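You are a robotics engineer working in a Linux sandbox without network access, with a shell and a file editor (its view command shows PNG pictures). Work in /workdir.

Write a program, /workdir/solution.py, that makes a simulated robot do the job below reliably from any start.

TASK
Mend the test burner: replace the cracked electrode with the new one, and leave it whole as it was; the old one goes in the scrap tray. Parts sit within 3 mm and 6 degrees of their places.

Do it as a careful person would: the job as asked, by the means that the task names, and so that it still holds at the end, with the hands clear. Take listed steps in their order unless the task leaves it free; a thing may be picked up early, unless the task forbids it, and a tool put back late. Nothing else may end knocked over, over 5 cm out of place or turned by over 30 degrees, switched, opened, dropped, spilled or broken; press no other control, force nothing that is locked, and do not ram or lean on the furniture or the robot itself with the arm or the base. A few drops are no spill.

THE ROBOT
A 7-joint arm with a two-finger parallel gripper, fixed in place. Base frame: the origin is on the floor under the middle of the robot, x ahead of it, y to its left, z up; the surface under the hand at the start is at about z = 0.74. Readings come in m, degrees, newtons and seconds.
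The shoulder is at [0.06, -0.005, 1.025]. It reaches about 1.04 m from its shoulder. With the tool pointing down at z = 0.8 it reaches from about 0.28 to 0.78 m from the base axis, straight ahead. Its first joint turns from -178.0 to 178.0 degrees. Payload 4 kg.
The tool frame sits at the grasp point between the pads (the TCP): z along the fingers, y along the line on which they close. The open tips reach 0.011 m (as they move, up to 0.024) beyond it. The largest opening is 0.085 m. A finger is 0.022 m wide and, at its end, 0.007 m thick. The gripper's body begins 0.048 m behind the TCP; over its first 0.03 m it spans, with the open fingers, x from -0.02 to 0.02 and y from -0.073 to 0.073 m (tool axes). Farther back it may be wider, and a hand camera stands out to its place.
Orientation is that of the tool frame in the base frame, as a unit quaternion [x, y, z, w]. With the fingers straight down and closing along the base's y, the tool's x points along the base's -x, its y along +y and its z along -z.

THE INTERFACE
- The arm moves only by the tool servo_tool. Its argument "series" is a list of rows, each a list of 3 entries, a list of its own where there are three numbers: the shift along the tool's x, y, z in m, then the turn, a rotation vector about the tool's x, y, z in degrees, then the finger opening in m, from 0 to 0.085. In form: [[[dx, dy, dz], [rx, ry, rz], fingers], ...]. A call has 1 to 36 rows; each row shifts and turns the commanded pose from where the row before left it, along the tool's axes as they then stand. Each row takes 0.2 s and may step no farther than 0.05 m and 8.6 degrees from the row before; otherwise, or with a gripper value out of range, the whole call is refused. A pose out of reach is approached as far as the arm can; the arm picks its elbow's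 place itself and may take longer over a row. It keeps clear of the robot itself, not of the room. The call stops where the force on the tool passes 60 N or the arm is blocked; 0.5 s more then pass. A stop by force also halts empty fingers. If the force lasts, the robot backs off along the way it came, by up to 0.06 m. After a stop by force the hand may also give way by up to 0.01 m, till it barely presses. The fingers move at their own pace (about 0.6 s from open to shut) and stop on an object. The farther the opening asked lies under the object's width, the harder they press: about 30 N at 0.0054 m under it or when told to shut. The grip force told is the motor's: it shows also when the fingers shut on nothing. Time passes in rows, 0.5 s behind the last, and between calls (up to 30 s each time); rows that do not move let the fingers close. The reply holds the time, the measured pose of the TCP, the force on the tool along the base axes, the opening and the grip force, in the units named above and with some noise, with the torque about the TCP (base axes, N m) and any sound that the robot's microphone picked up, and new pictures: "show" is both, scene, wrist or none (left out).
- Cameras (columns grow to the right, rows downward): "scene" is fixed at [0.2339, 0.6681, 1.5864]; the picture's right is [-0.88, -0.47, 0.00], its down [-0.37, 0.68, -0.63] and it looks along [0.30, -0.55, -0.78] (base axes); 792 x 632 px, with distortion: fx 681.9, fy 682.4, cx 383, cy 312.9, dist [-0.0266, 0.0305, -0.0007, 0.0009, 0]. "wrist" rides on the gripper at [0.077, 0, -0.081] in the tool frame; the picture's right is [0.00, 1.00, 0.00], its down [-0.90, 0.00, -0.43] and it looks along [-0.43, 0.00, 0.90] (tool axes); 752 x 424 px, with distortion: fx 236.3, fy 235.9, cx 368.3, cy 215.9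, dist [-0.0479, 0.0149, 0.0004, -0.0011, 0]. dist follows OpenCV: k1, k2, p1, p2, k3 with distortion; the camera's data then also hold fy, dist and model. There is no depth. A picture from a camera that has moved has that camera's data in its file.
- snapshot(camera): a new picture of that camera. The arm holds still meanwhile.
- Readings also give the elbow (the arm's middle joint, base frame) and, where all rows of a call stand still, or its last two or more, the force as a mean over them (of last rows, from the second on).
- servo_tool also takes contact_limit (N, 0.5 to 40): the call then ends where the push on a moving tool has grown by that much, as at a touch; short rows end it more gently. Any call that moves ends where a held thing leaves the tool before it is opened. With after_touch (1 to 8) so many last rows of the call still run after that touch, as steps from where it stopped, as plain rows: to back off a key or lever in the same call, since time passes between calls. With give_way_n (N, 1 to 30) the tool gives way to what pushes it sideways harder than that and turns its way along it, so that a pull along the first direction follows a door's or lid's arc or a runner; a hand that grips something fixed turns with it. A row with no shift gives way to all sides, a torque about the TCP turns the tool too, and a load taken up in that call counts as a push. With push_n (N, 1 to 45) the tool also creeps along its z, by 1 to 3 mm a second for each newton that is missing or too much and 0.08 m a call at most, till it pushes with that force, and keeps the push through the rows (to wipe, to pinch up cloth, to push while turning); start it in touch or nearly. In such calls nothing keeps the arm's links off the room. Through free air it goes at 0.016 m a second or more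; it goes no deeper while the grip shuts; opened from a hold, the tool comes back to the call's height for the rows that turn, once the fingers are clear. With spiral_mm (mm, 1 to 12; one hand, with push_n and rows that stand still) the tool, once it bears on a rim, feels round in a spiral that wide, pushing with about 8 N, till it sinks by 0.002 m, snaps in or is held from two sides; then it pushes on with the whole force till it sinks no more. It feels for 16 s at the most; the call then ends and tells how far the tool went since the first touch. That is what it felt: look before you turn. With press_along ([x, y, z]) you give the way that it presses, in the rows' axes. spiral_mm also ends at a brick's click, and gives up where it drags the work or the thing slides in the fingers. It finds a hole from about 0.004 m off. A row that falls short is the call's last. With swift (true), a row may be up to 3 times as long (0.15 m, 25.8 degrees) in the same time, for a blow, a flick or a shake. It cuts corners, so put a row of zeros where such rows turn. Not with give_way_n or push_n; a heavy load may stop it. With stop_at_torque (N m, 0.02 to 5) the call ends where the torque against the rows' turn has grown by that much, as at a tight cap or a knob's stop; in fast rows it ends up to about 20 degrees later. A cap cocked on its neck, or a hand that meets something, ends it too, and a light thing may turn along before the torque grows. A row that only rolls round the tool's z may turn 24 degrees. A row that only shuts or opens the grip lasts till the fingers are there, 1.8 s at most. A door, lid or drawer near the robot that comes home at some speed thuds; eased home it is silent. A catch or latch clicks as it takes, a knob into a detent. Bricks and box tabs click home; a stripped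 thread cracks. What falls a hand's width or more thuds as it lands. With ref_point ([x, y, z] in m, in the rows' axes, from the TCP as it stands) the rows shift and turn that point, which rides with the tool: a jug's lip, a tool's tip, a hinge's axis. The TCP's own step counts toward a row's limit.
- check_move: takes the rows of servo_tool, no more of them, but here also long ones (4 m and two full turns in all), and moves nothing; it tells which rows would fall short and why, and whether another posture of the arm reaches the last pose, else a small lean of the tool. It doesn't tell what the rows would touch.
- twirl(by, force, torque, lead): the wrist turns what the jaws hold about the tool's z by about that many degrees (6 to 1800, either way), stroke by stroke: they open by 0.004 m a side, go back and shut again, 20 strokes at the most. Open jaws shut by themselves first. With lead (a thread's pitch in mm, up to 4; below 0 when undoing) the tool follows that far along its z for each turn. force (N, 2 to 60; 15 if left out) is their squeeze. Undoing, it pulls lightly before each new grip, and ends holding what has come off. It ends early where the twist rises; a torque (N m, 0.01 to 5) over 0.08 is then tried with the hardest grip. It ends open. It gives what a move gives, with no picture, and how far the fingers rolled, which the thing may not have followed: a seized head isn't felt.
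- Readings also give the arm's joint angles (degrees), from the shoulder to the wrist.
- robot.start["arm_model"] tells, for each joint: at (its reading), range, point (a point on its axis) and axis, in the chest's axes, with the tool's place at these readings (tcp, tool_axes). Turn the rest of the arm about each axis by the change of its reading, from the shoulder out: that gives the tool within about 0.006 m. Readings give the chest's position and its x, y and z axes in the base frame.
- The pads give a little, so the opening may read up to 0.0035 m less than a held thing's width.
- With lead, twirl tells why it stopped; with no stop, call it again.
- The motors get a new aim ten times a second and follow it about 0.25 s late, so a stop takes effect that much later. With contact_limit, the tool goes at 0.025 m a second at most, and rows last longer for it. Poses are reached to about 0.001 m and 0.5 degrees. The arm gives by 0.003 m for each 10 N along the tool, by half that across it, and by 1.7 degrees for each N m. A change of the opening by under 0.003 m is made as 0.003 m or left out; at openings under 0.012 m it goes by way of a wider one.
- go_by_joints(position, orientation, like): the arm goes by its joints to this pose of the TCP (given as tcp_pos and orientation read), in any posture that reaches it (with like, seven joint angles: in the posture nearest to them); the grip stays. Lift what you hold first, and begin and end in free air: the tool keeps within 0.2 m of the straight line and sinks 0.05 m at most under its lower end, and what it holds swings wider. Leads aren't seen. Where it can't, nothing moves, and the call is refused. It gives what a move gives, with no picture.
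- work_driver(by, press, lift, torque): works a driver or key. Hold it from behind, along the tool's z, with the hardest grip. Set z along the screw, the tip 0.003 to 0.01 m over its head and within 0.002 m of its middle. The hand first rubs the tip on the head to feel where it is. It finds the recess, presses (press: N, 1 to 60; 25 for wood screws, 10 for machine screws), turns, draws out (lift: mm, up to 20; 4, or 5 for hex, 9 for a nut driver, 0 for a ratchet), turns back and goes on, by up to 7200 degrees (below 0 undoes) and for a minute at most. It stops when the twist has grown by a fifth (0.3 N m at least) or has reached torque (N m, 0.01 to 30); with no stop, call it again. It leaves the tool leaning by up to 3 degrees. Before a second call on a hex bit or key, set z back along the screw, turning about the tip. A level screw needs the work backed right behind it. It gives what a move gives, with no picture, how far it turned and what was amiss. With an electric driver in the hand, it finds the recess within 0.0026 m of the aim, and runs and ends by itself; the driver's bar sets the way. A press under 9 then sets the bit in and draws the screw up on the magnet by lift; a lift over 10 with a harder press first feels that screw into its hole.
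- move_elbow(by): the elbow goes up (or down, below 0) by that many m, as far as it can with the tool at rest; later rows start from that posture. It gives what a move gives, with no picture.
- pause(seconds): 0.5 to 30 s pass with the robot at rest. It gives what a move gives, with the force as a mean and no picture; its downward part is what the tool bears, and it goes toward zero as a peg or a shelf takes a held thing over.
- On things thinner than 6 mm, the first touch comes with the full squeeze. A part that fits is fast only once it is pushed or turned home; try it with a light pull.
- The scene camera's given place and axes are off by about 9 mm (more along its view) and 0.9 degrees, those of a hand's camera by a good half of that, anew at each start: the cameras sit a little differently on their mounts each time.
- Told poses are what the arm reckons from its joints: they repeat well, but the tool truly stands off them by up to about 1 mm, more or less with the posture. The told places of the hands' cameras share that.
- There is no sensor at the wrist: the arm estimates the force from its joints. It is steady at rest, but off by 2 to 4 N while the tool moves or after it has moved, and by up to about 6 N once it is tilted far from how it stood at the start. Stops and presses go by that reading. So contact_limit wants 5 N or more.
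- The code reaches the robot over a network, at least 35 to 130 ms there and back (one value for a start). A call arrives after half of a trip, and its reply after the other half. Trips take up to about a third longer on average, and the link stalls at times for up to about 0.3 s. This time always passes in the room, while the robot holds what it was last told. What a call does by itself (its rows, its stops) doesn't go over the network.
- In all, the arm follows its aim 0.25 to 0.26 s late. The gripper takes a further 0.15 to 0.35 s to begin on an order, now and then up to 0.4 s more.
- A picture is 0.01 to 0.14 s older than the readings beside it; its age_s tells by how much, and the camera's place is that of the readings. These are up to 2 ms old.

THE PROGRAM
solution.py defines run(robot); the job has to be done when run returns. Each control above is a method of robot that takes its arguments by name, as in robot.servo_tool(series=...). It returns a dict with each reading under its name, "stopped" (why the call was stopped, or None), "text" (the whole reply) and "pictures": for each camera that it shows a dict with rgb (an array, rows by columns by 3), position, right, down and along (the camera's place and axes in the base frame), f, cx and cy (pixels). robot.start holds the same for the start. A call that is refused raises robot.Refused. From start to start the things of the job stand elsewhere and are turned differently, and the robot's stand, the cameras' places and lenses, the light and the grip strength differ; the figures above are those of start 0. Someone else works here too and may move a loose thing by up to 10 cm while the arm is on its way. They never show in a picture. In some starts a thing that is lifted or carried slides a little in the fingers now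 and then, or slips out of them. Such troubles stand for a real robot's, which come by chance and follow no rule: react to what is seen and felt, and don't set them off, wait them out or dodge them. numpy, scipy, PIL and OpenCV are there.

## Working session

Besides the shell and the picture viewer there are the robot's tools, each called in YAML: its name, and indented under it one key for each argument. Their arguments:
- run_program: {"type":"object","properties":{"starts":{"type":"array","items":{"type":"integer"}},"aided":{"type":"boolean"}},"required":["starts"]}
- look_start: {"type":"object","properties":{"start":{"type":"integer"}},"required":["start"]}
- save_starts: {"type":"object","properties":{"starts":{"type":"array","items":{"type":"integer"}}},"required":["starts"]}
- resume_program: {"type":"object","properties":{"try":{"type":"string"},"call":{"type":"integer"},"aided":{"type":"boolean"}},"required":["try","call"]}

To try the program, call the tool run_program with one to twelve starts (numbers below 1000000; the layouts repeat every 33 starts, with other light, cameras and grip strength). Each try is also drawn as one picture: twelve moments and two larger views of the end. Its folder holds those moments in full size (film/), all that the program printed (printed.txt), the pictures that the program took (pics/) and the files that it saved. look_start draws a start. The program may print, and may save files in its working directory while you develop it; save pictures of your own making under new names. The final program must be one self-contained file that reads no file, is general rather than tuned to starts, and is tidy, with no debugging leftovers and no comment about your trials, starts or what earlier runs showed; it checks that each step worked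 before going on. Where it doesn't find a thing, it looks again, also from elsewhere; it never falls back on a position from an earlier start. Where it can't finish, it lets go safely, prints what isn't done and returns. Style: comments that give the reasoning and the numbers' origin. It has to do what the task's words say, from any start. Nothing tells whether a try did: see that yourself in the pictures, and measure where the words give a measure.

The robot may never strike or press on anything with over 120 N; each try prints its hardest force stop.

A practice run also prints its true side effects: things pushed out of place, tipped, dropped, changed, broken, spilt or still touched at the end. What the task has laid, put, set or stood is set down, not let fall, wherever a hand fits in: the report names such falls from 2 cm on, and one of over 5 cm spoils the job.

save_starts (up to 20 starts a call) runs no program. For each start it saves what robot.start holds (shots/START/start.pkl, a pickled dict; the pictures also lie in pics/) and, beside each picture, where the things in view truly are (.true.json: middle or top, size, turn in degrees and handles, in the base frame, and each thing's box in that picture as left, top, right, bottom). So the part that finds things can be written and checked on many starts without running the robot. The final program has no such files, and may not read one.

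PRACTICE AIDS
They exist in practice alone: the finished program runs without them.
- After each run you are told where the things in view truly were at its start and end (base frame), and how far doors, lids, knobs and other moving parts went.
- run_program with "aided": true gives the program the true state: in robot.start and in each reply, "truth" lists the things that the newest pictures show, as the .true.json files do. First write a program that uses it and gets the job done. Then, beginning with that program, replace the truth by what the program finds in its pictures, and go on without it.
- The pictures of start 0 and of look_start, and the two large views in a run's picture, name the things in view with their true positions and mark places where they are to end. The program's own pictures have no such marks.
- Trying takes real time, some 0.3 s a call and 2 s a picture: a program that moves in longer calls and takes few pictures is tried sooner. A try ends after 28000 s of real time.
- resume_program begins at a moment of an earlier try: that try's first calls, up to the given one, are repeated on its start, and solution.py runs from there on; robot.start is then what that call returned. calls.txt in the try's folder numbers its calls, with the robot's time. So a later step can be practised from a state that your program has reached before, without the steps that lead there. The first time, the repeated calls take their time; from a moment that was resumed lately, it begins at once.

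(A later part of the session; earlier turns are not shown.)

```bash
cd /workdir; cat dev/p1_geometry.py dev/p2_arm.py dev/p3_things.py
```

```text
import itertools
from functools import cached_property

import cv2
import numpy as np
from scipy.ndimage import maximum_filter1d
from scipy.spatial import ConvexHull, cKDTree
from scipy.spatial.transform import Rotation

# ----------------------------------------------------------------------------
# Poses and solids.  Lengths are in metres, poses are 4x4 matrices.
# ----------------------------------------------------------------------------
MM = 1e-3
UP = np.array([0.0, 0.0, 1.0])


def pose(place=(0, 0, 0), axes=None):
    T = np.eye(4)
    T[:3, 3] = place
    if axes is not None:
        T[:3, :3] = axes
    return T


def turn(axis, degrees):
    return Rotation.from_euler(axis, degrees, degrees=True).as_matrix()


def level(x, y, z, yaw=0.0):
    return pose((x, y, z), turn("z", yaw))


def inverse(T):
    return pose(-T[:3, :3].T @ T[:3, 3], T[:3, :3].T)


def apply(T, points):
    return np.asarray(points, float) @ T[:3, :3].T + T[:3, 3]


def shifted(T, by):
    return pose(T[:3, 3] + by, T[:3, :3])


def at_height(T, z):
    return pose((T[0, 3], T[1, 3], z), T[:3, :3])


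def twist(v):
    """The pose made of the shift v[:3] and the rotation vector v[3:]."""
    return pose(v[:3], Rotation.from_rotvec(v[3:]).as_matrix())


def untwist(T):
    return np.r_[T[:3, 3], Rotation.from_matrix(T[:3, :3]).as_rotvec()]


def yaw_of(T):
    return np.degrees(np.arctan2(T[1, 0], T[0, 0]))


def tilt_of(T):
    return np.degrees(np.arccos(np.clip(T[2, 2], -1, 1)))


def wrapped(angle, period=360.0):
    return (angle + period / 2) % period - period / 2


def dot(a, b):
    return (a * b).sum(-1)


def unit(v):
    return v / np.maximum(np.linalg.norm(v, axis=-1, keepdims=True), 1e-12)


def line_samples(a, b, count):
    share = (np.arange(count)[:, None] + 0.5) / count
    return a + share * (b - a), 0 * share + (b - a) / np.sqrt((b - a) @ (b - a))


def slab(start, step, low, high):
    """The range of t for which start + t * step lies between low and high."""
    step = np.where(np.abs(step) < 1e-12, 1e-12, step)
    a, b = (low - start) / step, (high - start) / step
    return np.minimum(a, b), np.maximum(a, b)


class Tube:
    """An upright cylinder, with a bore if it has one; sizes are given in mm.

    show names the edges worth measuring: t(op), b(ottom), s(ides), and the
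    bore's m(outh) and f(loor).
    """

    def __init__(self, x, y, radius, z0, z1, bore=0.0, show="tbsm"):
        self.centre = np.array([x, y]) * MM
        self.radius, self.bore = radius * MM, bore * MM
        self.z0, self.z1 = z0 * MM, z1 * MM
        self.show = show

    def edges(self, eye, spacing, show):
        """Points on the edges seen from eye, with the edges' directions."""
        found = []
        for name, radius, z in (("t", self.radius, self.z1), ("b", self.radius, self.z0),
                                ("m", self.bore, self.z1), ("f", self.bore, self.z0)):
            if name in show and radius > 0:
                count = max(12, int(2 * np.pi * radius / spacing))
                a = np.arange(count) * 2 * np.pi / count
                c, s = np.cos(a), np.sin(a)
                found.append((np.c_[self.centre + radius * np.c_[c, s], np.full(count, z)],
                              np.c_[-s, c, 0 * a]))
        to_eye = eye[:2] - self.centre
        if "s" in show and np.linalg.norm(to_eye) > self.radius:
            half = np.arccos(self.radius / np.linalg.norm(to_eye))
            for a in np.arctan2(to_eye[1], to_eye[0]) + np.array([-half, half]):
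                xy = self.centre + self.radius * np.array([np.cos(a), np.sin(a)])
                found.append(line_samples(np.r_[xy, self.z0], np.r_[xy, self.z1],
                                          max(2, int((self.z1 - self.z0) / spacing))))
        return found

    def _across(self, start, step, radius):
        p, d = start[:, :2] - self.centre, step[:, :2]
        a = np.maximum((d * d).sum(1), 1e-14)
        middle = -(p * d).sum(1) / a
        square = middle ** 2 - ((p * p).sum(1) - radius ** 2) / a
        half = np.where(square > 0, np.sqrt(np.abs(square)), -1e3)
        return middle - half, middle + half

    def blocks(self, start, step, skin):
        """Which of the segments pass through the solid, shrunk by skin."""
        a0, a1 = self._across(start, step, self.radius - skin)
        b0, b1 = slab(start[:, 2], step[:, 2], self.z0 + skin, self.z1 - skin)
        t0, t1 = np.maximum(np.maximum(a0, b0), 0), np.minimum(np.minimum(a1, b1), 1)
        hit = t0 < t1
        if self.bore:
            c0, c1 = self._across(start, step, self.bore + skin)
            hit &= (t0 < c0) | (t1 > c1)
        return hit

    def distance(self, points):
        """Signed distance to the solid."""
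        r = np.linalg.norm(points[:, :2] - self.centre, axis=1)
        d = np.c_[np.maximum(r - self.radius, self.bore - r if self.bore else -1),
                  np.maximum(self.z0 - points[:, 2], points[:, 2] - self.z1)]
        return np.linalg.norm(np.maximum(d, 0), axis=1) + np.minimum(d.max(1), 0)

    def outline(self):
        """Points whose convex hull is the solid."""
        a = np.arange(16) * np.pi / 8
        ring = self.centre + self.radius * np.c_[np.cos(a), np.sin(a)]
        return np.vstack([np.c_[ring, np.full(16, z)] for z in (self.z0, self.z1)])

    def core(self):
        """Points well inside the solid."""
        ring = (self.radius + self.bore) / 2 * np.array([(1, 0), (0, 1), (-1, 0), (0, -1)])
        return [np.r_[xy, (self.z0 + self.z1) / 2]
                for xy in (self.centre + ring if self.bore else [self.centre])]


class Box:
    """A box given by its ranges in mm along axes that may be turned.

    show names the edges worth measuring: t(op), b(ottom) and s(ides).
    """

    def __init__(self, xs, ys, zs, axes=np.eye(3), show="tbs"):
        self.low, self.high = np.sort(np.array([xs, ys, zs], float) * MM, axis=1).T
        self.axes, self.show = axes, show

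    def outline(self):
        ring = [(0, 0), (1, 0), (1, 1), (0, 1)]
        pick = np.array([(i, j, k) for k in (0, 1) for i, j in ring])
        return (self.low + pick * (self.high - self.low)) @ self.axes.T

    def core(self):
        return [self.outline().mean(0)]

    def edges(self, eye, spacing, show):
        c = self.outline()
        pairs = {"b": [(i, (i + 1) % 4) for i in range(4)],
                 "t": [(4 + i, 4 + (i + 1) % 4) for i in range(4)],
                 "s": [(i, i + 4) for i in range(4)]}
        return [line_samples(c[i], c[j], max(1, int(np.linalg.norm(c[i] - c[j]) / spacing)))
                for name in pairs if name in show for i, j in pairs[name]]

    def blocks(self, start, step, skin):
        t0, t1 = slab(start @ self.axes, step @ self.axes, self.low + skin, self.high - skin)
        return np.maximum(t0.max(1), 0) < np.minimum(t1.min(1), 1)

    def distance(self, points):
        p = points @ self.axes
        d = np.maximum(self.low - p, p - self.high)
        return np.linalg.norm(np.maximum(d, 0), axis=1) + np.minimum(d.max(1), 0)


class Body:
    """Solids and further straight edges (pairs of points in mm) at a pose."""

    def __init__(self, solids, T=None, lines=()):
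        self.solids, self.T = solids, T
        self.lines = np.array(lines, float) * MM

    def edges(self, eye, spacing, show=None):
        """Points on the edges and the edges' directions, in the base frame."""
        eye = apply(inverse(self.T), eye)
        found = [edge for solid in self.solids
                 for edge in solid.edges(eye, spacing, show or solid.show)]
        found += [line_samples(a, b, max(2, int(np.linalg.norm(b - a) / spacing)))
                  for a, b in self.lines]
        points, directions = (np.vstack(column) for column in zip(*found))
        return apply(self.T, points), directions @ self.T[:3, :3].T

    def rim(self, eye, spacing, width):
        """The silhouette: points, directions, and steps of this width to its inside."""
        points, directions = self.edges(eye, spacing, "tbsmf")
        rays = unit(points - eye)
        across = width * unit(np.cross(directions, rays))
        left, right = (self.hides(points + side * across + 0.5 * rays, eye, 0) for side in (1, -1))
        keep = left != right
        return points[keep], directions[keep], np.where(left[:, None], across, -across)[keep]

    def hides(self, points, eye, skin):
        back = inverse(self.T)
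        start = apply(back, points)
        step = apply(back, eye) - start
        return np.any([solid.blocks(start, step, skin) for solid in self.solids], axis=0)

    def distance(self, points):
        local = apply(inverse(self.T), points)
        return np.min([solid.distance(local) for solid in self.solids], axis=0)

    @cached_property
    def wireframe(self):
        """Points 4 mm apart on all edges, in the body's own frame."""
        return np.vstack([points for solid in self.solids for eye in np.eye(3)[:2]
                          for points, _ in solid.edges(eye, 4 * MM, "tbs" if eye[0] else "s")])

    def clearance(self, others, floor=-np.inf, most=0.03, enough=0.0):
        """The least distance to the floor and the other bodies, between enough and most."""
        mine = apply(self.T, self.wireframe)
        least = min(most, mine[:, 2].min() - floor)
        for other in others:
            if least <= enough:
                break
            theirs = apply(other.T, other.wireframe)
            for body, own, points in ((self, mine, theirs), (other, theirs, mine)):
                near = np.all((points > own.min(0) - most) & (points < own.max(0) + most), 1)
                if near.any():
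                    least = body.distance(points[near]).min(initial=least)
        return least


# ----------------------------------------------------------------------------
# The arm
# ----------------------------------------------------------------------------
FINGERS_DOWN = np.diag([-1.0, 1.0, -1.0])
WIDEST = 0.085


class Setback(Exception):
    """A step did not work out; looking afresh and trying again may help."""


class FellShort(Setback):
    """The arm could not follow a row, as when its elbow has swung toward the robot's mast."""


class Lost(Setback):
    """A thing was looked for everywhere in vain."""


def tip_reach(gap):
    """How far the finger tips lie beyond the TCP.

    Each finger swings on a 57.5 mm link, which gives the data sheet's 11 mm
    when open and 24 mm when shut.
    """
    return np.sqrt(0.0575 ** 2 - (gap / 2 - 0.0055) ** 2) - 0.033


def tool_axes(yaw, lean=0.0):
    """Fingers down at this yaw; a lean above 0 points them to the camera's side."""
    return turn("z", yaw) @ FINGERS_DOWN @ turn("y", lean)


def lean_and_yaw(axes):
    """Split tool axes into a level rotation vector and the yaw made before it."""
    about = np.cross(-UP, axes[:, 2])
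    lean = unit(about) * np.arctan2(np.linalg.norm(about), -axes[2, 2])
    return lean, yaw_of(Rotation.from_rotvec(-lean).as_matrix() @ axes @ FINGERS_DOWN)


class Arm:
    """Absolute moves on top of servo_tool's relative rows.

    Rows chain from the commanded pose, which the robot does not tell, so it is
    tracked here as aim.
    """

    def __init__(self, robot):
        self.robot = robot
        self.opening = WIDEST
        self._read(robot.start)
        self.aim = self.tool.copy()
        model = robot.start["arm_model"]
        chest = pose(robot.start["chest position"], np.array(robot.start["chest axes"]).T)
        joints = apply(chest, model["point"])
        self.shoulder, elbow, wrist = joints[1], joints[3], joints[5]
        self.upper_arm = np.linalg.norm(elbow - self.shoulder)
        self.forearm = np.linalg.norm(wrist - elbow)
        self.hand_length = np.linalg.norm(apply(chest, model["tcp"]) - wrist)

    def _read(self, reply):
        self.reply = reply
        self.tool = pose(reply["tcp_pos"], Rotation.from_quat(reply["orientation"]).as_matrix())
        self.gap = reply["finger_gap"]
        self.force = np.array(reply["force"])
        return reply

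    def bearing(self, place):
        return np.degrees(np.arctan2(place[1] - self.shoulder[1], place[0] - self.shoulder[0]))

    def upright_posture(self, T):
        """Stretch (share of full), elbow, wrist bend and wrist roll with the elbow on top.

        T may be a whole stack of poses.
        """
        x, y, z, place = np.moveaxis(T[..., :3, :], -1, 0)
        to_wrist = place - self.hand_length * z - self.shoulder
        far = np.linalg.norm(to_wrist, axis=-1, keepdims=True)
        along = (far ** 2 + self.upper_arm ** 2 - self.forearm ** 2) / (2 * far)
        ahead = to_wrist / far
        left = unit(np.cross(UP, ahead))
        rise = np.sqrt(np.maximum(self.upper_arm ** 2 - along ** 2, 0.0))
        elbow = along * ahead + rise * np.cross(ahead, left)
        forearm = unit(to_wrist - elbow)
        bend = np.degrees(np.arccos(np.clip(dot(forearm, z), -1, 1)))
        # The last joint reads 0 where the tool's y lies against the axis of the bend.
        hinge = np.cross(forearm, z)
        hinge *= np.sign(dot(hinge, left))[..., None]
        roll = np.degrees(np.arctan2(dot(hinge, x), -dot(hinge, y)))
        return far[..., 0] / (self.upper_arm + self.forearm), self.shoulder + elbow, bend, roll

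    def strain(self, T):
        """Below 1 for a pose that keeps a margin to every limit of the arm.

        The limits are 117 degrees of bend and 175 of roll; the stretch is
        0.33 with the elbow folded and 1 with it straight.  A bend near 0
        leaves the roll undefined.
        """
        stretch, _, bend, roll = self.upright_posture(T)
        return np.max([abs(stretch - 0.675) / 0.305, abs(bend - 62) / 50, abs(roll) / 160], axis=0)

    def _path(self, start, start_yaw, goal, step):
        """Poses from start to goal, eased at both ends, and the goal's yaw.

        The hand never turns through the side where its last joint ends, which
        is where the camera faces the robot.
        """
        lean0, _ = lean_and_yaw(start[:3, :3])
        lean1, yaw1 = lean_and_yaw(goal[:3, :3])
        middle = self.bearing(goal[:3, 3]) + 180
        if abs(wrapped(yaw1 - start_yaw)) < 20 and abs(start_yaw - middle) < 200:
            middle = start_yaw
        yaw1 = middle + wrapped(yaw1 - middle)
        swing = abs(yaw1 - start_yaw) + np.degrees(np.linalg.norm(lean1 - lean0))
        rows = max(np.linalg.norm(goal[:3, 3] - start[:3, 3]) / step, swing / 8.0)
        count = int(np.ceil(max(rows, 1e-6)))
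        weights = np.r_[0.4, np.ones(count), 0.4] if count > 2 else np.ones(count)
        return [pose(start[:3, 3] + s * (goal[:3, 3] - start[:3, 3]),
                     Rotation.from_rotvec(lean0 + s * (lean1 - lean0)).as_matrix()
                     @ tool_axes(start_yaw + s * (yaw1 - start_yaw)))
                for s in np.cumsum(weights) / weights.sum()], yaw1

    def _yaw(self):
        """The aim's yaw, counted on through full turns as the last joint has made them."""
        near = self.bearing(self.aim[:3, 3]) + 180 + self.reply["joint angles"][6]
        return near + wrapped(lean_and_yaw(self.aim[:3, :3])[1] - near)

    def way(self, goals, step):
        """The poses, one for each row, from the aim through the goals."""
        path, yaw = [self.aim], self._yaw()
        for goal in goals:
            part, yaw = self._path(path[-1], yaw, goal, step)
            path += part
        return path

    def move(self, *goals, step=0.04, opening=None, rest=0, look=False, touch=None):
        """Go through the goals in straight lines; True if a touch ended the move.

        step is the way per row, rest a number of still rows at the end, and
        touch the rise of force in N that ends the move.
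        """
        if opening is not None:
            self.opening = opening
        path = self.way(goals, step)
        path += [path[-1]] * rest
        for first in range(0, len(path) - 1, 36):
            piece = path[first:first + 37]
            steps = [untwist(inverse(a) @ b) for a, b in zip(piece, piece[1:])]
            options = {"contact_limit": touch} if touch else {}
            if look and first + 37 >= len(path):
                options["show"] = "wrist"
            self._read(self.robot.servo_tool(
                series=[[s[:3].tolist(), np.degrees(s[3:]).tolist(), self.opening] for s in steps],
                **options))
            if self.reply["stopped"]:
                if touch and "as much as was asked" in self.reply["stopped"]:
                    self.aim = self._nearest_on(piece)
                    return True
                self.aim = self.tool.copy()
                raise Setback("the arm was stopped: " + self.reply["stopped"])
            self.aim = piece[-1]
        miss = untwist(inverse(self.aim) @ self.tool)
        if not touch and (np.linalg.norm(miss[:3]) > 0.008 or np.linalg.norm(miss[3:]) > 0.06):
            self.aim = self.tool.copy()
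            raise FellShort("the arm fell short of its goal")
        if not touch and goals:
            # Single readings scatter by 0.4 mm about the commanded pose; a
            # small share of each keeps the aim from drifting off it.
            self.aim = self.aim @ twist(0.15 * np.clip(miss, -0.0012, 0.0012))
        return False

    def _nearest_on(self, path):
        """After a touch the robot commands the point of the path that the tool got to."""
        options = []
        for a, b in zip(path, path[1:]):
            way = b[:3, 3] - a[:3, 3]
            share = (self.tool[:3, 3] - a[:3, 3]) @ way / max(way @ way, 1e-12)
            options.append(a @ twist(np.clip(share, 0, 1) * untwist(inverse(a) @ b)))
        return min(options, key=lambda T: np.linalg.norm(T[:3, 3] - self.tool[:3, 3]))

    def grip(self, opening):
        """Five rows cover the fingers' delay of up to 0.75 s and their way."""
        self.move(opening=opening, rest=5)

    def raise_elbow(self, tolerance=0.1):
        """Turning the hand swings the elbow sideways and down, toward the bench."""
        top = self.upright_posture(self.tool)[1]
        if np.linalg.norm(top - self.reply["elbow"]) > tolerance:
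            self._read(self.robot.move_elbow(by=float(max(top[2] - self.reply["elbow"][2], 0.02))))

    def swing_toward(self, place):
        """Turn the whole arm about its first joint, which takes it away from the robot's mast."""
        pivot = pose(self.shoulder)
        by = self.bearing(place) - self.bearing(self.aim[:3, 3])
        self.move(*(pivot @ level(0, 0, 0, share * by) @ inverse(pivot) @ self.aim
                    for share in np.linspace(0, 1, 2 + int(abs(by) / 6))[1:]))


# ----------------------------------------------------------------------------
# The things of the job.  Sizes are in mm, from fits to close wrist pictures.
# Each thing's origin is the middle of its foot.
# ----------------------------------------------------------------------------
BENCH_HEIGHT = 0.74  # as the task gives it; the survey measures it
CORNERS = [(1, 1), (1, -1), (-1, 1), (-1, -1)]


class Thing(Body):
    """A body that can be found in pictures; its pose is None while unknown.

    grain: the step in mm of the search for it.
    cues: pairs of a colour and the solids (None for all) whose silhouette has it.
    rests: the ways it can be turned while it rests on a level top.
    mark: a colour and the points that show it, which tell the thing's yaw.
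    rim_only: it is of one colour, so that only its silhouette makes edges.
    """

    def __init__(self, name, solids, grain, cues, rests, mark=None, lines=(), rim_only=False):
        super().__init__(solids, None, lines)
        self.name, self.grain, self.mark, self.rim_only = name, grain * MM, mark, rim_only
        self.cues = [(colour, some or solids) for colour, some in cues]
        self.middle = (self.wireframe.min(0) + self.wireframe.max(0)) / 2
        self.rests = [self.resting(axes) for axes in rests]

    def resting(self, axes):
        """The pose with these axes that has its middle over the origin and lies on z = 0."""
        x, y, _ = axes @ self.middle
        return pose((-x, -y, -(self.wireframe @ axes[2]).min()), axes)

    def centre(self):
        return apply(self.T, self.middle)


class Part(Thing):
    """A thing that is carried, and that has a seat on the burner.

    seat: its place in the burner's frame; entry: from how high over the seat it can touch.
    slack: if it bears less high than this over the seat, it is in and not on a rim.
    width, waist: its width where it is gripped, and the height of that place.
    depth: how far the finger tips best go beyond the waist.
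    sides: the angle between the directions from which it can be gripped.
    period: the turn after which it fits the seat again, 0 if it is round.
    """

    def __init__(self, *args, seat, entry, slack, width, waist, depth, sides, period, **more):
        super().__init__(*args, **more)
        self.seat = pose(np.multiply(seat, MM))
        self.entry, self.slack, self.width = entry * MM, slack * MM, width * MM
        self.waist, self.depth = waist * MM, depth * MM
        self.sides, self.period = sides, period


def turned(period, step, tilt=0.0):
    return [turn("z", yaw) @ turn("y", tilt) for yaw in np.arange(0, period, step)]


def make_burner():
    """The fixed part.  Its x points to the copper gas pipe, away from the electrode."""
    solids = [Box((-68, 68), (-91, 91), (0, 8), show="t"),
              Box((-65.3, 65.3), (-69.3, 69.3), (8, 30), show="t"),
              Box((-67.5, 67.5), (-71.5, 71.5), (8, 27), show=""),
              Tube(0, 0, 40.2, 30, 30.3, show="t"),
              Tube(0, 0, 21, 30, 45.4, 13.6, show="tm"),
              Tube(-31, 0, 9, 30, 45.3, 5, show="tm"),
              Box((67, 108), (-5, 5), (0, 24), show="")]
    solids += [Tube(63 * a, 83 * b, 6, 8, 8.6, show="t") for a, b in CORNERS]
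    solids += [Tube(45 * a, 45 * b, 9.7, 30, 34, 6.2, show="tbmf") for a, b in CORNERS]
    pipe = [(x, y, 20) for x in (78, 84, 90, 96) for y in (-2, 0, 2)]
    return Thing("burner", solids, 5, [("other", None)], turned(1, 1), ("brass", pipe))


def make_whole_burner():
    """The burner with its parts on, as it looks from afar."""
    solids = [Box((-68, 68), (-91, 91), (0, 8)), Box((-66, 66), (-70, 70), (8, 30)),
              Tube(0, 0, 36, 30, 90)]
    cues = [("other", None), ("dark", [Tube(0, 0, 24, 66, 90)])]
    return Thing("burner", solids, 10, cues, turned(180, 15))


def make_tray():
    solids = [Box((-58, 58), (-78, 78), (0, 6))]
    for side in (1, -1):
        solids += [Box((46 * side, 60 * side), (-80, 80), (0, 35)),
                   Box((-60, 60), (66 * side, 80 * side), (0, 35))]
    return Thing("scrap tray", solids, 6, [("red", None)], turned(180, 10), rim_only=True)


def make_board():
    solids = [Box((-28, 28), (-35, 35), (0, 8.4), show="t"),
              Tube(0, 0, 8.1, 8.4, 19.2, 5.15, show="tm")]
    return Thing("spare socket", solids, 4, [("pale", None)], turned(180, 15))


def make_leaflet(facing):
    """An A3 card that leans back 27 degrees, toward its x, over a flat foot."""
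    solids = [Box((-3, 0), (-210, 210), (0, 297), turn("y", 26.8)),
              Box((0, 190), (-200, 200), (0, 2))]
    rests = [turn("z", facing + yaw) for yaw in range(-30, 31, 4)]
    return Thing("leaflet", solids, 12, [("other", None)], rests, rim_only=True)


def make_support():
    """It is gripped by its hub, between the arms."""
    solids = [Tube(0, 0, 18, 49, 60.5, 10.8)]
    solids += [Box((16, 68.7), (-4, 4), (50, 59), turn("z", 45 + 90 * k)) for k in range(4)]
    solids += [Tube(45 * a, 45 * b, 4.7, 0, 51) for a, b in CORNERS]
    return Part("pan support", solids, 3, [("dark", None)], turned(90, 5), rim_only=True,
                seat=(0, 0, 30), entry=4, slack=2.3,
                width=36, waist=55, depth=8.5, sides=90, period=90)


def make_cap():
    """Its glossy wall mirrors the mat, so only its top has a colour of its own."""
    solids = [Tube(0, 0, 25.3, 5.3, 12.6, show="ts"), Tube(0, 0, 17.5, 0, 5.3, show="")]
    return Part("cap", solids, 3, [("dark", [Tube(0, 0, 25.3, 11.6, 12.6)])], turned(1, 1),
                seat=(0, 0, 60), entry=5.3, slack=3,
                width=50.6, waist=9, depth=6.5, sides=15, period=0)


def make_crown():
    """It is gripped by its brass ring.  The notch for the electrode is on the side of -x."""
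    solids = [Tube(0, 0, 22.8, 20.6, 33.3, 18.9), Tube(0, 0, 38, 17, 20.6, show="tb"),
              Tube(0, 0, 12.8, 0, 17, show=""), Tube(0, 0, 8.7, 20.6, 25.7, show="t")]
    cues = [("brass", [solids[0], Tube(0, 0, 19, 24.7, 25.7, 8.7)])]
    notch = [(x, y, 19) for x in (-28, -31, -34) for y in (-4, -2, 0, 2, 4)]
    flanks = [((-24.5, y, 20.6), (-37, y, 20.6)) for y in (5.15, -5.15)]
    return Part("flame crown", solids, 3, cues, turned(1, 1), ("bench", notch), flanks,
                seat=(0, 0, 32), entry=23, slack=9,
                width=45.6, waist=29, depth=6.3, sides=10, period=360)


def make_electrode(name, colour):
    """Body, collar and stem; lying on its collar and its shoulder, it is tilted 101 degrees."""
    solids = [Tube(0, 0, 4.05, 15, 33.5), Tube(0, 0, 7.6, 12, 15), Tube(0, 0, 3.7, 0, 12),
              Tube(0, 0, 1, 33.5, 39)]
    rests = turned(1, 1) + turned(360, 15, 101)
    return Part(name, solids, 2, [(colour, solids[:3])], rests, rim_only=True,
                seat=(-31, 0, 33), entry=12.3, slack=9,
                width=8.1, waist=28, depth=8, sides=15, period=0)


def make_hand(tool, gap, sweep=0.0, whole=False):
    """What the hand fills and hides, from the data sheet and the pictures.

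    With sweep it takes in the fingers' way to an opening that much wider, and
    with whole also what lies behind the wrist camera's view.
    """
    inner, outer, tip = gap / 2 / MM, (gap + sweep) / 2 / MM, tip_reach(gap) / MM
    solids = [Box((-22, 22), (-42, 42), (-80, -58))]
    for side in (1, -1):
        solids += [Box((-11, 11), (side * inner, side * (outer + 7)), (tip - 38, tip)),
                   Box((-8, 8), (side * (inner + 6), side * (outer + 15)), (tip - 38, tip - 12)),
                   Box((-18, 18), (side * inner, side * (outer + 30)), (tip - 58, tip - 41)),
                   Box((-20, 20), (0, side * max(outer + 32, 64)), (-80, tip - 58))]
    if whole:
        solids += [Tube(0, 0, 48, -330, -78), Box((45, 103), (-25, 25), (-135, -58)),
                   Box((-72, 88), (-50, 50), (-180, -100))]
    return Body(solids, tool)


def make_pad_edges(tool, gap):
    """Those edges of the pads that the wrist camera always sees."""
    inner, tip = gap / 2 / MM, tip_reach(gap) / MM
    lines = [((-11, 0.18, -24), (-11, 0.18, -2)), ((-9, 0.18, 0.4), (7, 0.18, 0.4)),
             ((11, 1, -3.2), (11, 5.5, -3.2)), ((11, 6.56, -10), (11, 6.56, -4)),
             ((11, 1.5, -35), (11, 1.5, -4)), ((11, 2, -37.2), (11, 5, -37.2))]
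    return Body([], tool, [[(x, side * (inner + y), tip + z) for x, y, z in line]
                           for line in lines for side in (1, -1)])
```

```bash
cd /workdir; cat dev/p4_vision.py
```

```text
# ----------------------------------------------------------------------------
# Pictures
# ----------------------------------------------------------------------------
BENCH_COLOUR = np.array([59.0, 119.0, 94.0])  # each picture is balanced to this


def ramp(value, start, end):
    return np.clip((value - start) / (end - start), 0, 1)


class Mount:
    """How a camera truly sits, relative to its told place."""

    def __init__(self):
        self.T = np.eye(4)


class View:
    """A picture, freed of distortion and colour cast, and the hand that is in it."""

    def __init__(self, picture, mount, hand):
        self.mount, self.hand = mount, hand
        axes = np.c_[picture["right"], picture["down"], picture["along"]]
        self.told = pose(picture["position"], Rotation.from_matrix(axes).as_matrix())
        self.focal = np.array([picture["f"], picture.get("fy", picture["f"])])
        self.middle = np.array([picture["cx"], picture["cy"]])
        self.size = picture["rgb"].shape[1::-1]
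        matrix = np.vstack([np.c_[np.diag(self.focal), self.middle], UP])
        maps = cv2.initUndistortRectifyMap(matrix, np.array(picture.get("dist", [0.0] * 5)), None,
                                           matrix, self.size, cv2.CV_32FC1)
        image = cv2.remap(picture["rgb"].astype(np.float32), *maps, cv2.INTER_CUBIC,
                          borderMode=cv2.BORDER_REPLICATE)
        image = np.maximum(cv2.GaussianBlur(image, (0, 0), 0.6), 0)
        r, g, b = image.transpose(2, 0, 1)
        mat = (g - r > 0.2 * (g + r) + 5) & (g > b)
        if mat.sum() > 1000:
            image *= np.float32(BENCH_COLOUR / np.median(image[mat], axis=0))
        self.image = image
        self.colours = self._colours()

    def _colours(self):
        """How far each pixel belongs to each colour, from 0 to 1.

        The hues keep their ratios in shade (the mat's green is 0.33); light and
        dark overlap, since a gloss on black is as bright as white in shade.
        """
        r, g, b = self.image.transpose(2, 0, 1)
        green = (g - r) / (g + r + 10)
        bench = ramp(green, 0.13, 0.23) * ramp(g - b, -3, 3)
        red = ramp(green, -0.18, -0.3)
        warmth = (r - b) / (r + b + 10) * (1 - red)
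        brass = ramp(warmth, 0.22, 0.36)
        other = (1 - bench) * (1 - red)
        grey = other * (1 - brass)
        return {"bench": bench, "red": red, "other": other,
                "brass": brass, "brown": ramp(warmth, 0.1, 0.22),
                "pale": grey * ramp(g, 65, 105), "dark": grey * ramp(g, 140, 95)}

    @property
    def camera(self):
        return self.told @ self.mount.T

    @property
    def eye(self):
        return self.camera[:3, 3]

    def project(self, points):
        local = apply(inverse(self.camera), points)
        spots = self.focal * local[..., :2] / np.maximum(local[..., 2:], 1e-4) + self.middle
        return np.clip(spots, -3e4, 3e4)

    def shows(self, points, margin=6):
        spots = self.project(points)
        return np.all((spots > margin) & (spots < np.array(self.size) - margin), axis=-1)

    def sample(self, layer, points):
        """The layer's values at the points; 0 outside the picture."""
        spots = self.project(points).astype(np.float32).reshape(-1, 2)
        values = np.zeros((len(spots),) + layer.shape[2:], np.float32)
        for k in range(0, len(spots), 30000):  # remap takes no longer rows
            values[k:k + 30000] = cv2.remap(layer, spots[None, k:k + 30000], None,
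                                            cv2.INTER_LINEAR)[0]
        return values.reshape(points.shape[:-1] + layer.shape[2:])

    def uncovered(self, bodies, above=-np.inf):
        """1 where neither the hand shows nor a solid that rises above this height."""
        covered = np.zeros(self.size[::-1], np.uint8)
        for body in bodies + [self.hand]:
            for solid in body.solids:
                corners = apply(body.T, solid.outline())
                if corners[:, 2].max() > above:
                    self._paint(covered, corners)
        return np.float32(cv2.dilate(covered, np.ones((3, 3), np.uint8)) == 0)

    def _paint(self, canvas, corners, near=0.02):
        depth = apply(inverse(self.camera), corners)[:, 2] - near
        front = depth > 0
        if front.any():
            share = (depth[front, None] / (depth[front, None] - depth[~front]))[..., None]
            cuts = corners[front, None] * (1 - share) + corners[~front] * share
            spots = self.project(np.vstack([corners[front], cuts.reshape(-1, 3)]))
            cv2.fillConvexPoly(canvas, cv2.convexHull(np.int32(spots + 0.5)), 1)


# ----------------------------------------------------------------------------
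# Finding a thing roughly, by the colours on both sides of its silhouette
# ----------------------------------------------------------------------------
def grid(middle, radius, step):
    """Level places round middle."""
    line = np.arange(-np.floor(radius / step), np.floor(radius / step) + 1) * step
    x, y = (v.ravel() for v in np.meshgrid(line, line))
    return np.c_[x, y, 0 * x][np.hypot(x, y) <= radius] + middle


def cue_layers(thing, views, others, above=-np.inf):
    layers = []
    for view in views:
        free = view.uncovered(others, above)
        layers += [(view, solids, np.dstack([view.colours[colour], free]))
                   for colour, solids in thing.cues]
    return layers


def likeness(thing, T, layers, shifts=np.zeros((1, 3))):
    """For each shift of the pose T: up to 1 where the pictures show the thing.

    What is covered counts for nothing, but half of the rim has to be seen.
    """
    total, seen, count = np.zeros(len(shifts)), np.zeros(len(shifts)), 0
    for view, solids, layer in layers:
        if view.shows(apply(T, thing.wireframe[::7])).any():
            points, _, inward = Body(solids, T).rim(view.eye, 1.5 * thing.grain, thing.grain)
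            inner, outer = (view.sample(layer, points + side * inward + shifts[:, None])
                            for side in (1, -1))
            free = inner[..., 1] * outer[..., 1]
            total += (free * (inner[..., 0] - outer[..., 0])).sum(1)
            seen += free.sum(1)
            count += len(points)
    return total / np.maximum(seen, max(count / 2, 1))


def sift(T, layers, shifts):
    """Those shifts of the pose T at which the thing's core has its colour.

    A few views may disagree, as something unknown may stand in their way.
    """
    ayes, noes = np.zeros((2, len(shifts)), int)
    for view, solids, layer in layers:
        core = apply(T, [point for solid in solids for point in solid.core()])
        colour, free = view.sample(layer, core + shifts[:, None]).transpose(2, 0, 1)
        seen, coloured = free.mean(1) > 0.3, (colour * free).sum(1) > 0.3 * free.sum(1)
        ayes, noes = ayes + (seen & coloured), noes + (seen & ~coloured)
        keep = noes <= len(layers) // 4
        shifts, ayes, noes = shifts[keep], ayes[keep], noes[keep]
    return shifts[ayes > 2 * noes]


def candidates(thing, layers, places, rests):
    """Poses of the thing with their likeness, the best first.

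    The silhouette is drawn once for each tile of places, since it hardly
    changes within a quarter of the way to the camera.
    """
    found = []
    tile = 0.5 * min(view.eye[2] - places[:, 2].mean() for view, _, _ in layers)
    for rest in rests:
        here = sift(rest, layers, places)
        cells = np.floor((here[:, :2] - here[:, :2].min(0, initial=9)) / tile) @ [1000, 1]
        for cell in np.unique(cells):
            some = here[cells == cell]
            middle = some.mean(0)
            scores = likeness(thing, shifted(rest, middle), layers, some - middle)
            found.append((scores.max(), shifted(rest, some[scores.argmax()])))
    return best_first(found)


def best_first(entries):
    return sorted(entries, key=lambda entry: -entry[0])


def climb(thing, layers, T):
    """Tilt, turn and shift the pose T in ever finer steps while its likeness grows."""
    cube = np.array(list(itertools.product(range(-2, 3), repeat=3))) * thing.grain
    for step, shifts in ((20, cube), (10, cube / 2), (4, cube / 3)):
        best = -1
        for _ in range(5):
            pivot, tries = pose(apply(T, thing.middle)), []
            for by in np.vstack([np.eye(3), -np.eye(3), 0 * UP]):
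                other = pivot @ twist(np.r_[0, 0, 0, np.radians(step) * by]) @ inverse(pivot) @ T
                scores = likeness(thing, other, layers, shifts)
                tries.append((scores.max(), shifted(other, shifts[scores.argmax()])))
            if best_first(tries)[0][0] <= best:
                break
            best, T = best_first(tries)[0]
    return best, T


# ----------------------------------------------------------------------------
# Measuring a pose finely, by laying the model's edges on the picture's
# ----------------------------------------------------------------------------
class Trace:
    """A body's edge points, each with the picture's edge nearest to it."""

    def __init__(self, view, body, others, reach):
        self.view, self.body = view, body
        pixel = np.linalg.norm(body.T[:3, 3] - view.eye) / view.focal[0]
        if getattr(body, "rim_only", False):
            points, directions, _ = body.rim(view.eye, 2.5 * pixel, 0.4 * pixel)
        else:
            points, directions = body.edges(view.eye, 2.5 * pixel)
        seen = view.shows(points)
        for other in others + [body]:
            if other.solids:
                seen &= ~other.hides(points, view.eye, 0.15 * MM if other is body else -1.5 * pixel)
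        points, directions = points[seen], directions[seen]
        spots = view.project(points)
        along = unit(view.project(points + 1e-4 * directions) - spots)
        self.points = apply(inverse(body.T), points)
        self.normals = along[:, ::-1] * [1, -1]
        self.spots, self.weights = spots, np.zeros(len(spots))
        if len(spots):
            offsets, strengths = self._nearest_edges(spots, along, reach)
            self.spots = spots + offsets[:, None] * self.normals
            self.weights = ramp(strengths, 4, 16)  # the grain makes up to 4 grey levels a pixel

    def _nearest_edges(self, spots, along, reach):
        offsets = np.arange(-reach - 1, reach + 1.01, 0.5)
        lines = spots[:, None] + offsets[:, None] * self.normals[:, None]
        profile = np.mean([cv2.remap(self.view.image, np.float32(lines + k * along[:, None]), None,
                                     cv2.INTER_CUBIC) for k in (-1.2, 0, 1.2)], axis=0)
        slope = np.linalg.norm(profile[:, 2:] - profile[:, :-2], axis=2)
        before, at, after = slope[:, :-2], slope[:, 1:-1], slope[:, 2:]
        offsets = offsets[2:-2]
        peaks = (at > before) & (at >= after)
        worth = peaks * at * np.exp(-0.5 * (offsets / (0.6 * reach)) ** 2)
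        best = np.arange(len(spots)), worth.argmax(1)
        a, b, c = before[best], at[best], after[best]
        finer = np.clip(0.25 * (a - c) / np.minimum(a - 2 * b + c, -1e-6), -0.25, 0.25)
        return offsets[best[1]] + finer, b * peaks[best]

    def misses(self):
        """How far, in pixels, each picture edge lies from the model's."""
        spots = self.view.project(apply(self.body.T, self.points))
        return ((self.spots - spots) * self.normals).sum(1)

    def slopes(self, frame):
        """The edges' motion in pixels for a twist of the body in this frame."""
        camera, points = self.view.camera, apply(self.body.T, self.points)
        local = apply(inverse(camera), points)
        sideways = self.normals * self.view.focal / local[:, 2:]
        inward = -(sideways * local[:, :2]).sum(1) / local[:, 2]
        pull = np.c_[sideways, inward] @ camera[:3, :3].T @ frame[:3, :3]
        return np.c_[pull, np.cross(apply(inverse(frame), points), pull)]


class Freedom:
    """How far a body or a mount may be from where it is believed to be.

    The spreads are in mm along, then in degrees about, the axes of frame.
    """

    def __init__(self, owner, spreads, frame=np.eye(4)):
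        self.owner, self.frame, self.start = owner, frame, owner.T
        self.spreads = np.r_[np.multiply(spreads[:3], MM), np.radians(spreads[3:])]
        self.moved = np.zeros(6)

    def slopes(self, trace):
        if self.owner is trace.body:
            return trace.slopes(self.frame @ twist(self.moved))
        if self.owner is trace.view.mount:
            return -trace.slopes(trace.view.camera)
        return np.zeros((len(trace.points), 6))

    def move(self, by):
        self.moved = untwist(twist(self.moved) @ twist(by))
        if isinstance(self.owner, Mount):
            self.owner.T = self.start @ twist(self.moved)
        else:
            self.owner.T = self.frame @ twist(self.moved) @ inverse(self.frame) @ self.start


def adjust(traces, freedoms, slack):
    """Least squares over the freedoms; misses beyond slack pixels count little."""
    spreads = np.concatenate([freedom.spreads for freedom in freedoms])
    for _ in range(3):
        misses = np.concatenate([trace.misses() for trace in traces])
        weights = np.concatenate([trace.weights for trace in traces]) / (1 + (misses / slack) ** 2)
        slopes = spreads * np.block([[freedom.slopes(trace) for freedom in freedoms]
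                                     for trace in traces])
        moved = np.concatenate([freedom.moved for freedom in freedoms]) / np.maximum(spreads, 1e-9)
        change = np.linalg.solve(slopes.T @ (weights[:, None] * slopes) + np.eye(len(spreads)),
                                 slopes.T @ (weights * misses) - moved * (spreads > 0))
        for freedom, by in zip(freedoms, (change * spreads).reshape(-1, 6)):
            freedom.move(by)


def agreement(traces):
    """The share of the model's edges in sight that the pictures have too."""
    hits = np.concatenate([(np.abs(t.misses()) < 0.9) & (t.weights > 0.15) for t in traces])
    return hits.sum() / max(len(hits), 20)


def measure(thing, views, others, spreads, frame=None, reaches=(4, 3, 2, 2)):
    """Correct the thing's pose from the views and return the agreement."""
    freedom = Freedom(thing, spreads, pose(thing.centre()) if frame is None else frame)
    for reach in reaches:
        traces = [Trace(view, thing, others + [view.hand], reach) for view in views]
        adjust(traces, [freedom], reach / 3)
    return agreement(traces)


def turn_to_mark(thing, views, others, step):
    """Turn the thing about its axis, by a multiple of step, to where its mark shows, if it does."""
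    colour, points = thing.mark
    poses = [thing.T @ level(0, 0, 0, yaw) for yaw in np.arange(0, 360, step)]
    spots = np.array([apply(T, np.multiply(points, MM)) for T in poses])
    shown = np.max([view.sample(view.colours[colour] * view.uncovered(others), spots).mean(1)
                    for view in views], axis=0)
    plain = shown.max() - np.median(shown) > 0.2
    if plain:
        thing.T = poses[shown.argmax()]
    return plain
```

```bash
cd /workdir; cat dev/p5_cell.py
```

```text
# ----------------------------------------------------------------------------
# The bench: what stands where, and moves of the hand that keep clear of it
# ----------------------------------------------------------------------------
ON_A_TOP = (4, 4, 0.3, 0.2, 0.2, 6)  # spreads for a thing that rests on a known top
ASKEW = (4, 4, 4, 6, 6, 6)
VIEWING_HEIGHT = 0.14  # the finger tips then pass 25 mm over the whole burner
SEARCH_SPOTS = [(0, 0), (-0.1, -0.2), (0.12, -0.25), (-0.1, 0.2), (0.12, 0.25), (0, -0.45),
                (0, 0.45)]  # from the burner; each pair of pictures covers 0.2 m round its spot


class Cell:
    def __init__(self, robot):
        self.robot, self.arm, self.mount = robot, Arm(robot), Mount()
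        self.burner, self.tray, self.board = make_burner(), make_tray(), make_board()
        self.support, self.cap, self.crown = make_support(), make_cap(), make_crown()
        self.old = make_electrode("cracked electrode", "brown")
        self.new = make_electrode("new electrode", "pale")
        self.things = [self.burner, self.tray, self.board, self.support, self.cap, self.crown,
                       self.old, self.new]
        self.held, self.in_hand = None, None  # the part in the fingers, and its pose there
        self.leaflet, self.bench = None, BENCH_HEIGHT
        self.told_mounts = []

    def others(self, *but):
        return [thing for thing in self.things
                if thing.T is not None and thing is not self.held and thing not in but]

    def seat(self, part):
        return self.burner.T @ part.seat

    def look(self):
        """A wrist picture with the arm at rest; the hand's pose comes from the camera's."""
        arm = self.arm
        arm.move(rest=1, look=True)
        view = View(arm.reply["pictures"]["wrist"], self.mount, None)
        self.told_mounts.append(untwist(inverse(arm.tool) @ view.told))
        view.gap = arm.gap
        view.hand = make_hand(view.told @ inverse(twist(np.mean(self.told_mounts, 0))), arm.gap)
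        if self.held:
            self.held.T = view.hand.T @ self.in_hand
        return view

    # -- moving ---------------------------------------------------------------
    def is_clear(self, tool, hand):
        """The arm cuts corners by 5 mm; carrying, by 2 mm, but the part may slide down."""
        margin = 9 * MM if self.held else 12 * MM
        bodies = [(hand, tool)] + ([(self.held, tool @ self.in_hand)] if self.held else [])
        for body, body.T in bodies:
            if body.clearance(self.others(), self.bench, margin, 0.99 * margin) < margin:
                return False
        return True

    def travel(self, goal, opening=None):
        """Go straight across, over what is in the way, and down to the goal."""
        arm = self.arm
        for tries_left in (2, 1, 0):
            try:
                arm.move(*self.route(goal, opening), step=0.015 if self.held else 0.04,
                         opening=opening)
                break
            except FellShort:
                if not tries_left:
                    raise
                arm.raise_elbow(0.0)
        arm.raise_elbow()
        if arm.aim[2, 3] > goal[2, 3] + 0.5 * MM:
            arm.move(goal, step=0.015)

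    def route(self, goal, opening):
        """The corners of the way to over the goal.

        The empty hand keeps to one height.  A part is carried close over
        whatever lies under it, so that it would not fall far.
        """
        arm = self.arm
        wider = max((opening or 0) - arm.gap, 0)
        hand = make_hand(None, min(arm.gap, opening or 1), wider, whole=True)
        lowest = (min if self.held else max)(arm.aim[2, 3], goal[2, 3])
        heights = lowest + np.arange(0, 0.3, 0.003 if self.held else 0.015)
        way, levels, k = arm.way([goal], 0.006), [], 0
        for T in way:
            while not self.is_clear(at_height(T, heights[k]), hand):
                k += 1
                if k == len(heights):
                    raise Setback("no clear way for the hand")
            while k > 0 and self.is_clear(at_height(T, heights[k - 1]), hand):
                k -= 1
            levels.append(k)
        levels = maximum_filter1d(levels, 3 if self.held else 2 * len(levels) + 1)
        steps = np.r_[True, np.diff(levels) != 0, True]
        return [at_height(way[k], heights[levels[k]]) for k in np.flatnonzero(steps[:-1] | steps[1:])]

    def look_from(self, place, side, height=VIEWING_HEIGHT):
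        """Look down on a place, from nearer the robot if the hand cannot be over it.

        side is the hand's yaw counted from the place's bearing: at 180 the
        camera is on the far side, at 90 on the robot's right.
        """
        arm = self.arm
        bearing = arm.bearing(place)
        outward = turn("z", bearing)[:, 0]
        hand = make_hand(None, arm.gap, whole=True)
        for far in np.arange(max((place - arm.shoulder) @ outward, 0.35), 0.33, -0.02):
            x, y, _ = arm.shoulder + far * outward
            tool = pose((x, y, self.bench + height), tool_axes(bearing + side))
            if arm.strain(tool) < 0.95 and self.is_clear(tool, hand):
                break
        self.travel(tool)
        return self.look()

    # -- the survey -----------------------------------------------------------
    def survey(self):
        views = self.find_burner()
        self.bench = self.burner.T[2, 3]
        middle = self.burner.T[:3, 3]
        leaflet = self.leaflet = make_leaflet(yaw_of(self.burner.T))
        self.things.append(leaflet)
        self.choose(leaflet, views, self.level_poses(leaflet, views, grid(middle, 0.5, 0.012)),
                    ON_A_TOP, 0.45)
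        left = self.burner.T[:3, 1]
        views += [self.look_from(middle + shift * left, 180, 0.2) for shift in (-0.2, 0.2)]
        self.map_bench(views)
        self.find(self.board, views, middle, 0.45)
        for thing in (self.tray, self.new):
            if not self.find(thing, views, middle, 0.45):
                self.locate(thing)

    def find_burner(self):
        """Try where the scene picture suggests, then look along the bench with the hand."""
        arm, whole = self.arm, make_whole_burner()
        places = grid(np.r_[arm.shoulder[:2], self.bench], 0.78, whole.grain)
        places = places[(places[:, 0] > 0) & (np.hypot(*(places - arm.shoulder).T[:2]) > 0.3)]
        view = View(self.robot.start["pictures"]["scene"], Mount(), make_hand(arm.tool, arm.gap))
        for bearing in (0, 45, -45, None):
            layers = cue_layers(whole, [view], [])
            for score, T in candidates(whole, layers, places, whole.rests)[:1]:
                views = score > 0.5 and self.calibrate(T[:3, 3])
                if views:
                    return views
            if bearing is not None:
                view = self.look_from(arm.shoulder + turn("z", bearing)[:, 0] / 2, 180, 0.32)
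        raise Setback("the burner was not found")

    def calibrate(self, place):
        """Measure the burner and the wrist camera's true mount together.

        The mount is off by up to 20 mm, and the parts have about 1 mm of play.
        Seen from several sides the burner must stay in one place, and the
        pads must be where the hand has them.  Returns the views, if all agree.
        """
        burner, whole = self.burner, make_whole_burner()
        parts = [self.support, self.cap, self.crown, self.old]
        views, traces, rests = [], [], whole.rests
        self.arm.swing_toward(place)
        for side, height in ((180, 0.28), (90, 0.2), (90, 0.15), (180, 0.15), (270, 0.18)):
            views.append(self.look_from(place, side, height))
            layers = cue_layers(whole, views[-1:], [])
            found = candidates(whole, layers, grid(place, 0.07, 0.004), rests)
            if not found or found[0][0] < 0.45:
                return None
            trace, T = self.trace_burner(views[-1], found[0][1], parts)
            traces.append(trace)
            place, rests = np.r_[T[:2, 3], self.bench], [level(0, 0, 0, yaw_of(T))]
        burner.T = shifted(rests[0], place)
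        mount = Freedom(self.mount, (10, 10, 10, 0.7, 0.7, 0.7))
        freedom = Freedom(burner, (30, 30, 1, 0.2, 0.2, 10), pose(place))
        for slack in (30, 10, 3, 1):
            adjust(traces, [mount, freedom], slack)
        turn_to_mark(burner, views, [], 180)

        # With the fingers down, a higher camera over a higher burner looks the same,
        # but for the pads.
        def pads(reach):
            return [Trace(view, make_pad_edges(view.hand.T, view.gap), [], reach) for view in views]

        rough, up, scores = self.mount.T, views[0].told[2, :3], {}
        for rise in np.arange(-0.02, 0.021, 0.001):
            self.mount.T = shifted(rough, rise * up)
            scores[rise] = agreement(pads(2))
        rise = max(scores, key=scores.get)
        self.mount.T, burner.T = shifted(rough, rise * up), shifted(burner.T, rise * UP)
        freedoms = [Freedom(self.mount, (3, 3, 3, 0.5, 0.5, 0.5)),
                    Freedom(burner, (3, 3, 3, 0.2, 0.2, 2), pose(place))]
        for reach in (4, 3, 2, 2):
            hiding = [Body(part.solids, self.seat(part)) for part in parts]
            traces = [Trace(view, burner, hiding + [view.hand], reach) for view in views]
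            adjust(traces + pads(reach), freedoms, reach / 3)
        if agreement(traces) < 0.55 or agreement(pads(2)) < 0.6:
            self.mount.T, burner.T = np.eye(4), None
            return None
        burner.T = level(*burner.T[:3, 3], yaw_of(burner.T))
        for part in parts:
            part.T = self.seat(part)
        return views

    def trace_burner(self, view, rough, parts):
        """The burner's edges in one picture, and the pose that fits them alone."""
        burner, tries = self.burner, []
        toward = (view.eye - rough[:3, 3]) / (view.eye - rough[:3, 3])[2]
        for yaw, rise in itertools.product((-6, 0, 6), (-0.012, 0, 0.012)):
            burner.T = shifted(rough, rise * toward) @ level(0, 0, 0, yaw)
            hiding = [Body(part.solids, self.seat(part)) for part in parts[:3]]
            score = measure(burner, [view], hiding, (5, 5, 10, 0.5, 0.5, 5), reaches=(7, 5, 3, 2))
            tries.append((score, Trace(view, burner, hiding + [view.hand], 2), burner.T))
        burner.T = None
        return max(tries, key=lambda entry: entry[0])[1:]

    def map_bench(self, views):
        """Note the bench's extent, and the places that were not seen to be bare mat."""
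        cells = grid(self.burner.T[:3, 3], 0.55, 0.005)
        green, seen = np.zeros((2, len(cells)))
        for view in views:
            free = view.uncovered(self.others())
            green += view.sample(view.colours["bench"] * free, cells)
            seen += view.sample(free, cells)
        bare = (seen > 0.5) & (green > 0.7 * seen)
        self.extent = ConvexHull(cells[bare, :2]).equations
        self.not_bare = cKDTree(cells[~bare, :2])

    def from_edge(self, places):
        return -(places[:, :2] @ self.extent[:, :2].T + self.extent[:, 2]).max(1)

    # -- finding things -------------------------------------------------------
    def places(self, thing, middle, radius):
        """Places on the bench, each at the height of the top that is there."""
        places = grid(np.r_[middle[:2], self.bench], radius, thing.grain)
        places = places[self.from_edge(places) > 0.01]
        if isinstance(thing, Part):
            tops = [(self.burner, 0), (self.burner, 1), (self.board, 0), (self.tray, 0)]
            for body, solid in ((b, b.solids[k]) for b, k in tops if b.T is not None):
                local = apply(inverse(body.T), places)[:, :2]
                over = np.all((local > solid.low[:2]) & (local < solid.high[:2]), 1)
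                places[over, 2] = self.bench + solid.high[2]
        return places

    def level_poses(self, thing, views, places):
        """The likeliest poses in which the thing would rest on a top."""
        found = []
        for height in np.unique(places[:, 2]):
            layers = cue_layers(thing, views, self.others(thing), height + MM)
            found += candidates(thing, layers, places[places[:, 2] == height], thing.rests)
        return [T for score, T in best_first(found)[:6] if score > 0.25]

    def askew_poses(self, thing, views, places):
        """The likeliest poses at any height and tilt, as on an edge or on another part."""
        layers = cue_layers(thing, views, [])
        places = np.vstack([places + rise * UP for rise in np.arange(0, 0.045, 2 * thing.grain)])
        found = [climb(thing, layers, T)
                 for _, T in candidates(thing, layers, places, thing.rests)[:6]]
        return [T for score, T in found if score > 0.25]

    def choose(self, thing, views, poses, spreads, least):
        """Give the thing the pose that the views bear out best, if they do so well enough.

        A part has to touch something, and must not be inside anything.
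        """
        others, tries, before = self.others(thing), [], thing.T
        layers = cue_layers(thing, views, [])
        for thing.T in poses:
            edges = measure(thing, views, others, spreads, reaches=(9, 6, 4, 3, 2, 2))
            colour = likeness(thing, thing.T, layers)[0]
            gap = thing.clearance(others, self.bench, 4 * MM, -4 * MM)
            if edges >= least and colour > 0.2 and abs(gap) < 3.5 * MM:
                tries.append((edges + colour, thing.T))
        thing.T = best_first(tries)[0][1] if tries else before
        return bool(tries)

    def find(self, thing, views, middle, radius, fallen=False):
        """Right poses bear out 70 % of the edges and more, wrong ones hardly 60 %."""
        places = self.places(thing, middle, radius)
        poses = self.level_poses(thing, views, places) + [thing.T] * (thing.T is not None)
        found = self.choose(thing, views, poses, ON_A_TOP, 0.68)
        if fallen and not (found and thing.T[2, 3] < self.bench + MM):
            poses += [self.seat(thing)] + self.askew_poses(thing, views, places)
            found = self.choose(thing, views, poses, ASKEW, 0.58)
        if found and thing.mark:
            self.read_mark(thing, views)
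        return found

    def read_mark(self, thing, views):
        if turn_to_mark(thing, views, self.others(thing), 2):
            measure(thing, views, self.others(thing), (1, 1, 0, 0, 0, 3))

    def locate(self, thing):
        """Look for a thing where it was last, then all round the burner."""
        spots = [] if thing.T is None else [thing.centre()] * 2
        spots += [apply(self.burner.T, (u, v, 0)) for u, v in SEARCH_SPOTS]
        thing.T = None
        for k, spot in enumerate(spots):
            sides = (120, 240) if k % 2 == 0 else (200, 90)
            views = [self.look_from(spot, side) for side in sides]
            if self.find(thing, views, spot, 0.2, isinstance(thing, Part)):
                return
        raise Lost(f"the {thing.name} was not found")

    def sighting(self, thing, view):
        """The share of the thing's known place that is in sight, and its likeness there."""
        layers = cue_layers(thing, [view], self.others(thing) + [self.held] * bool(self.held))
        in_sight = view.sample(layers[0][2], apply(thing.T, thing.wireframe))[:, 1].mean()
        return in_sight, likeness(thing, thing.T, layers)[0]

    def keep_track(self, view):
        """Follow what stood on the bench and is plainly gone; True if someone has moved it."""
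        moved = False
        for thing in self.others(self.burner, self.leaflet):
            before, (in_sight, like) = thing.centre(), self.sighting(thing, view)
            if thing.T[2, 3] < self.bench + 3 * MM and in_sight > 0.8 and like < 0.3:
                self.find(thing, [view], before, 0.13)
                moved |= np.linalg.norm(thing.centre() - before) > 5 * MM
        return moved
```

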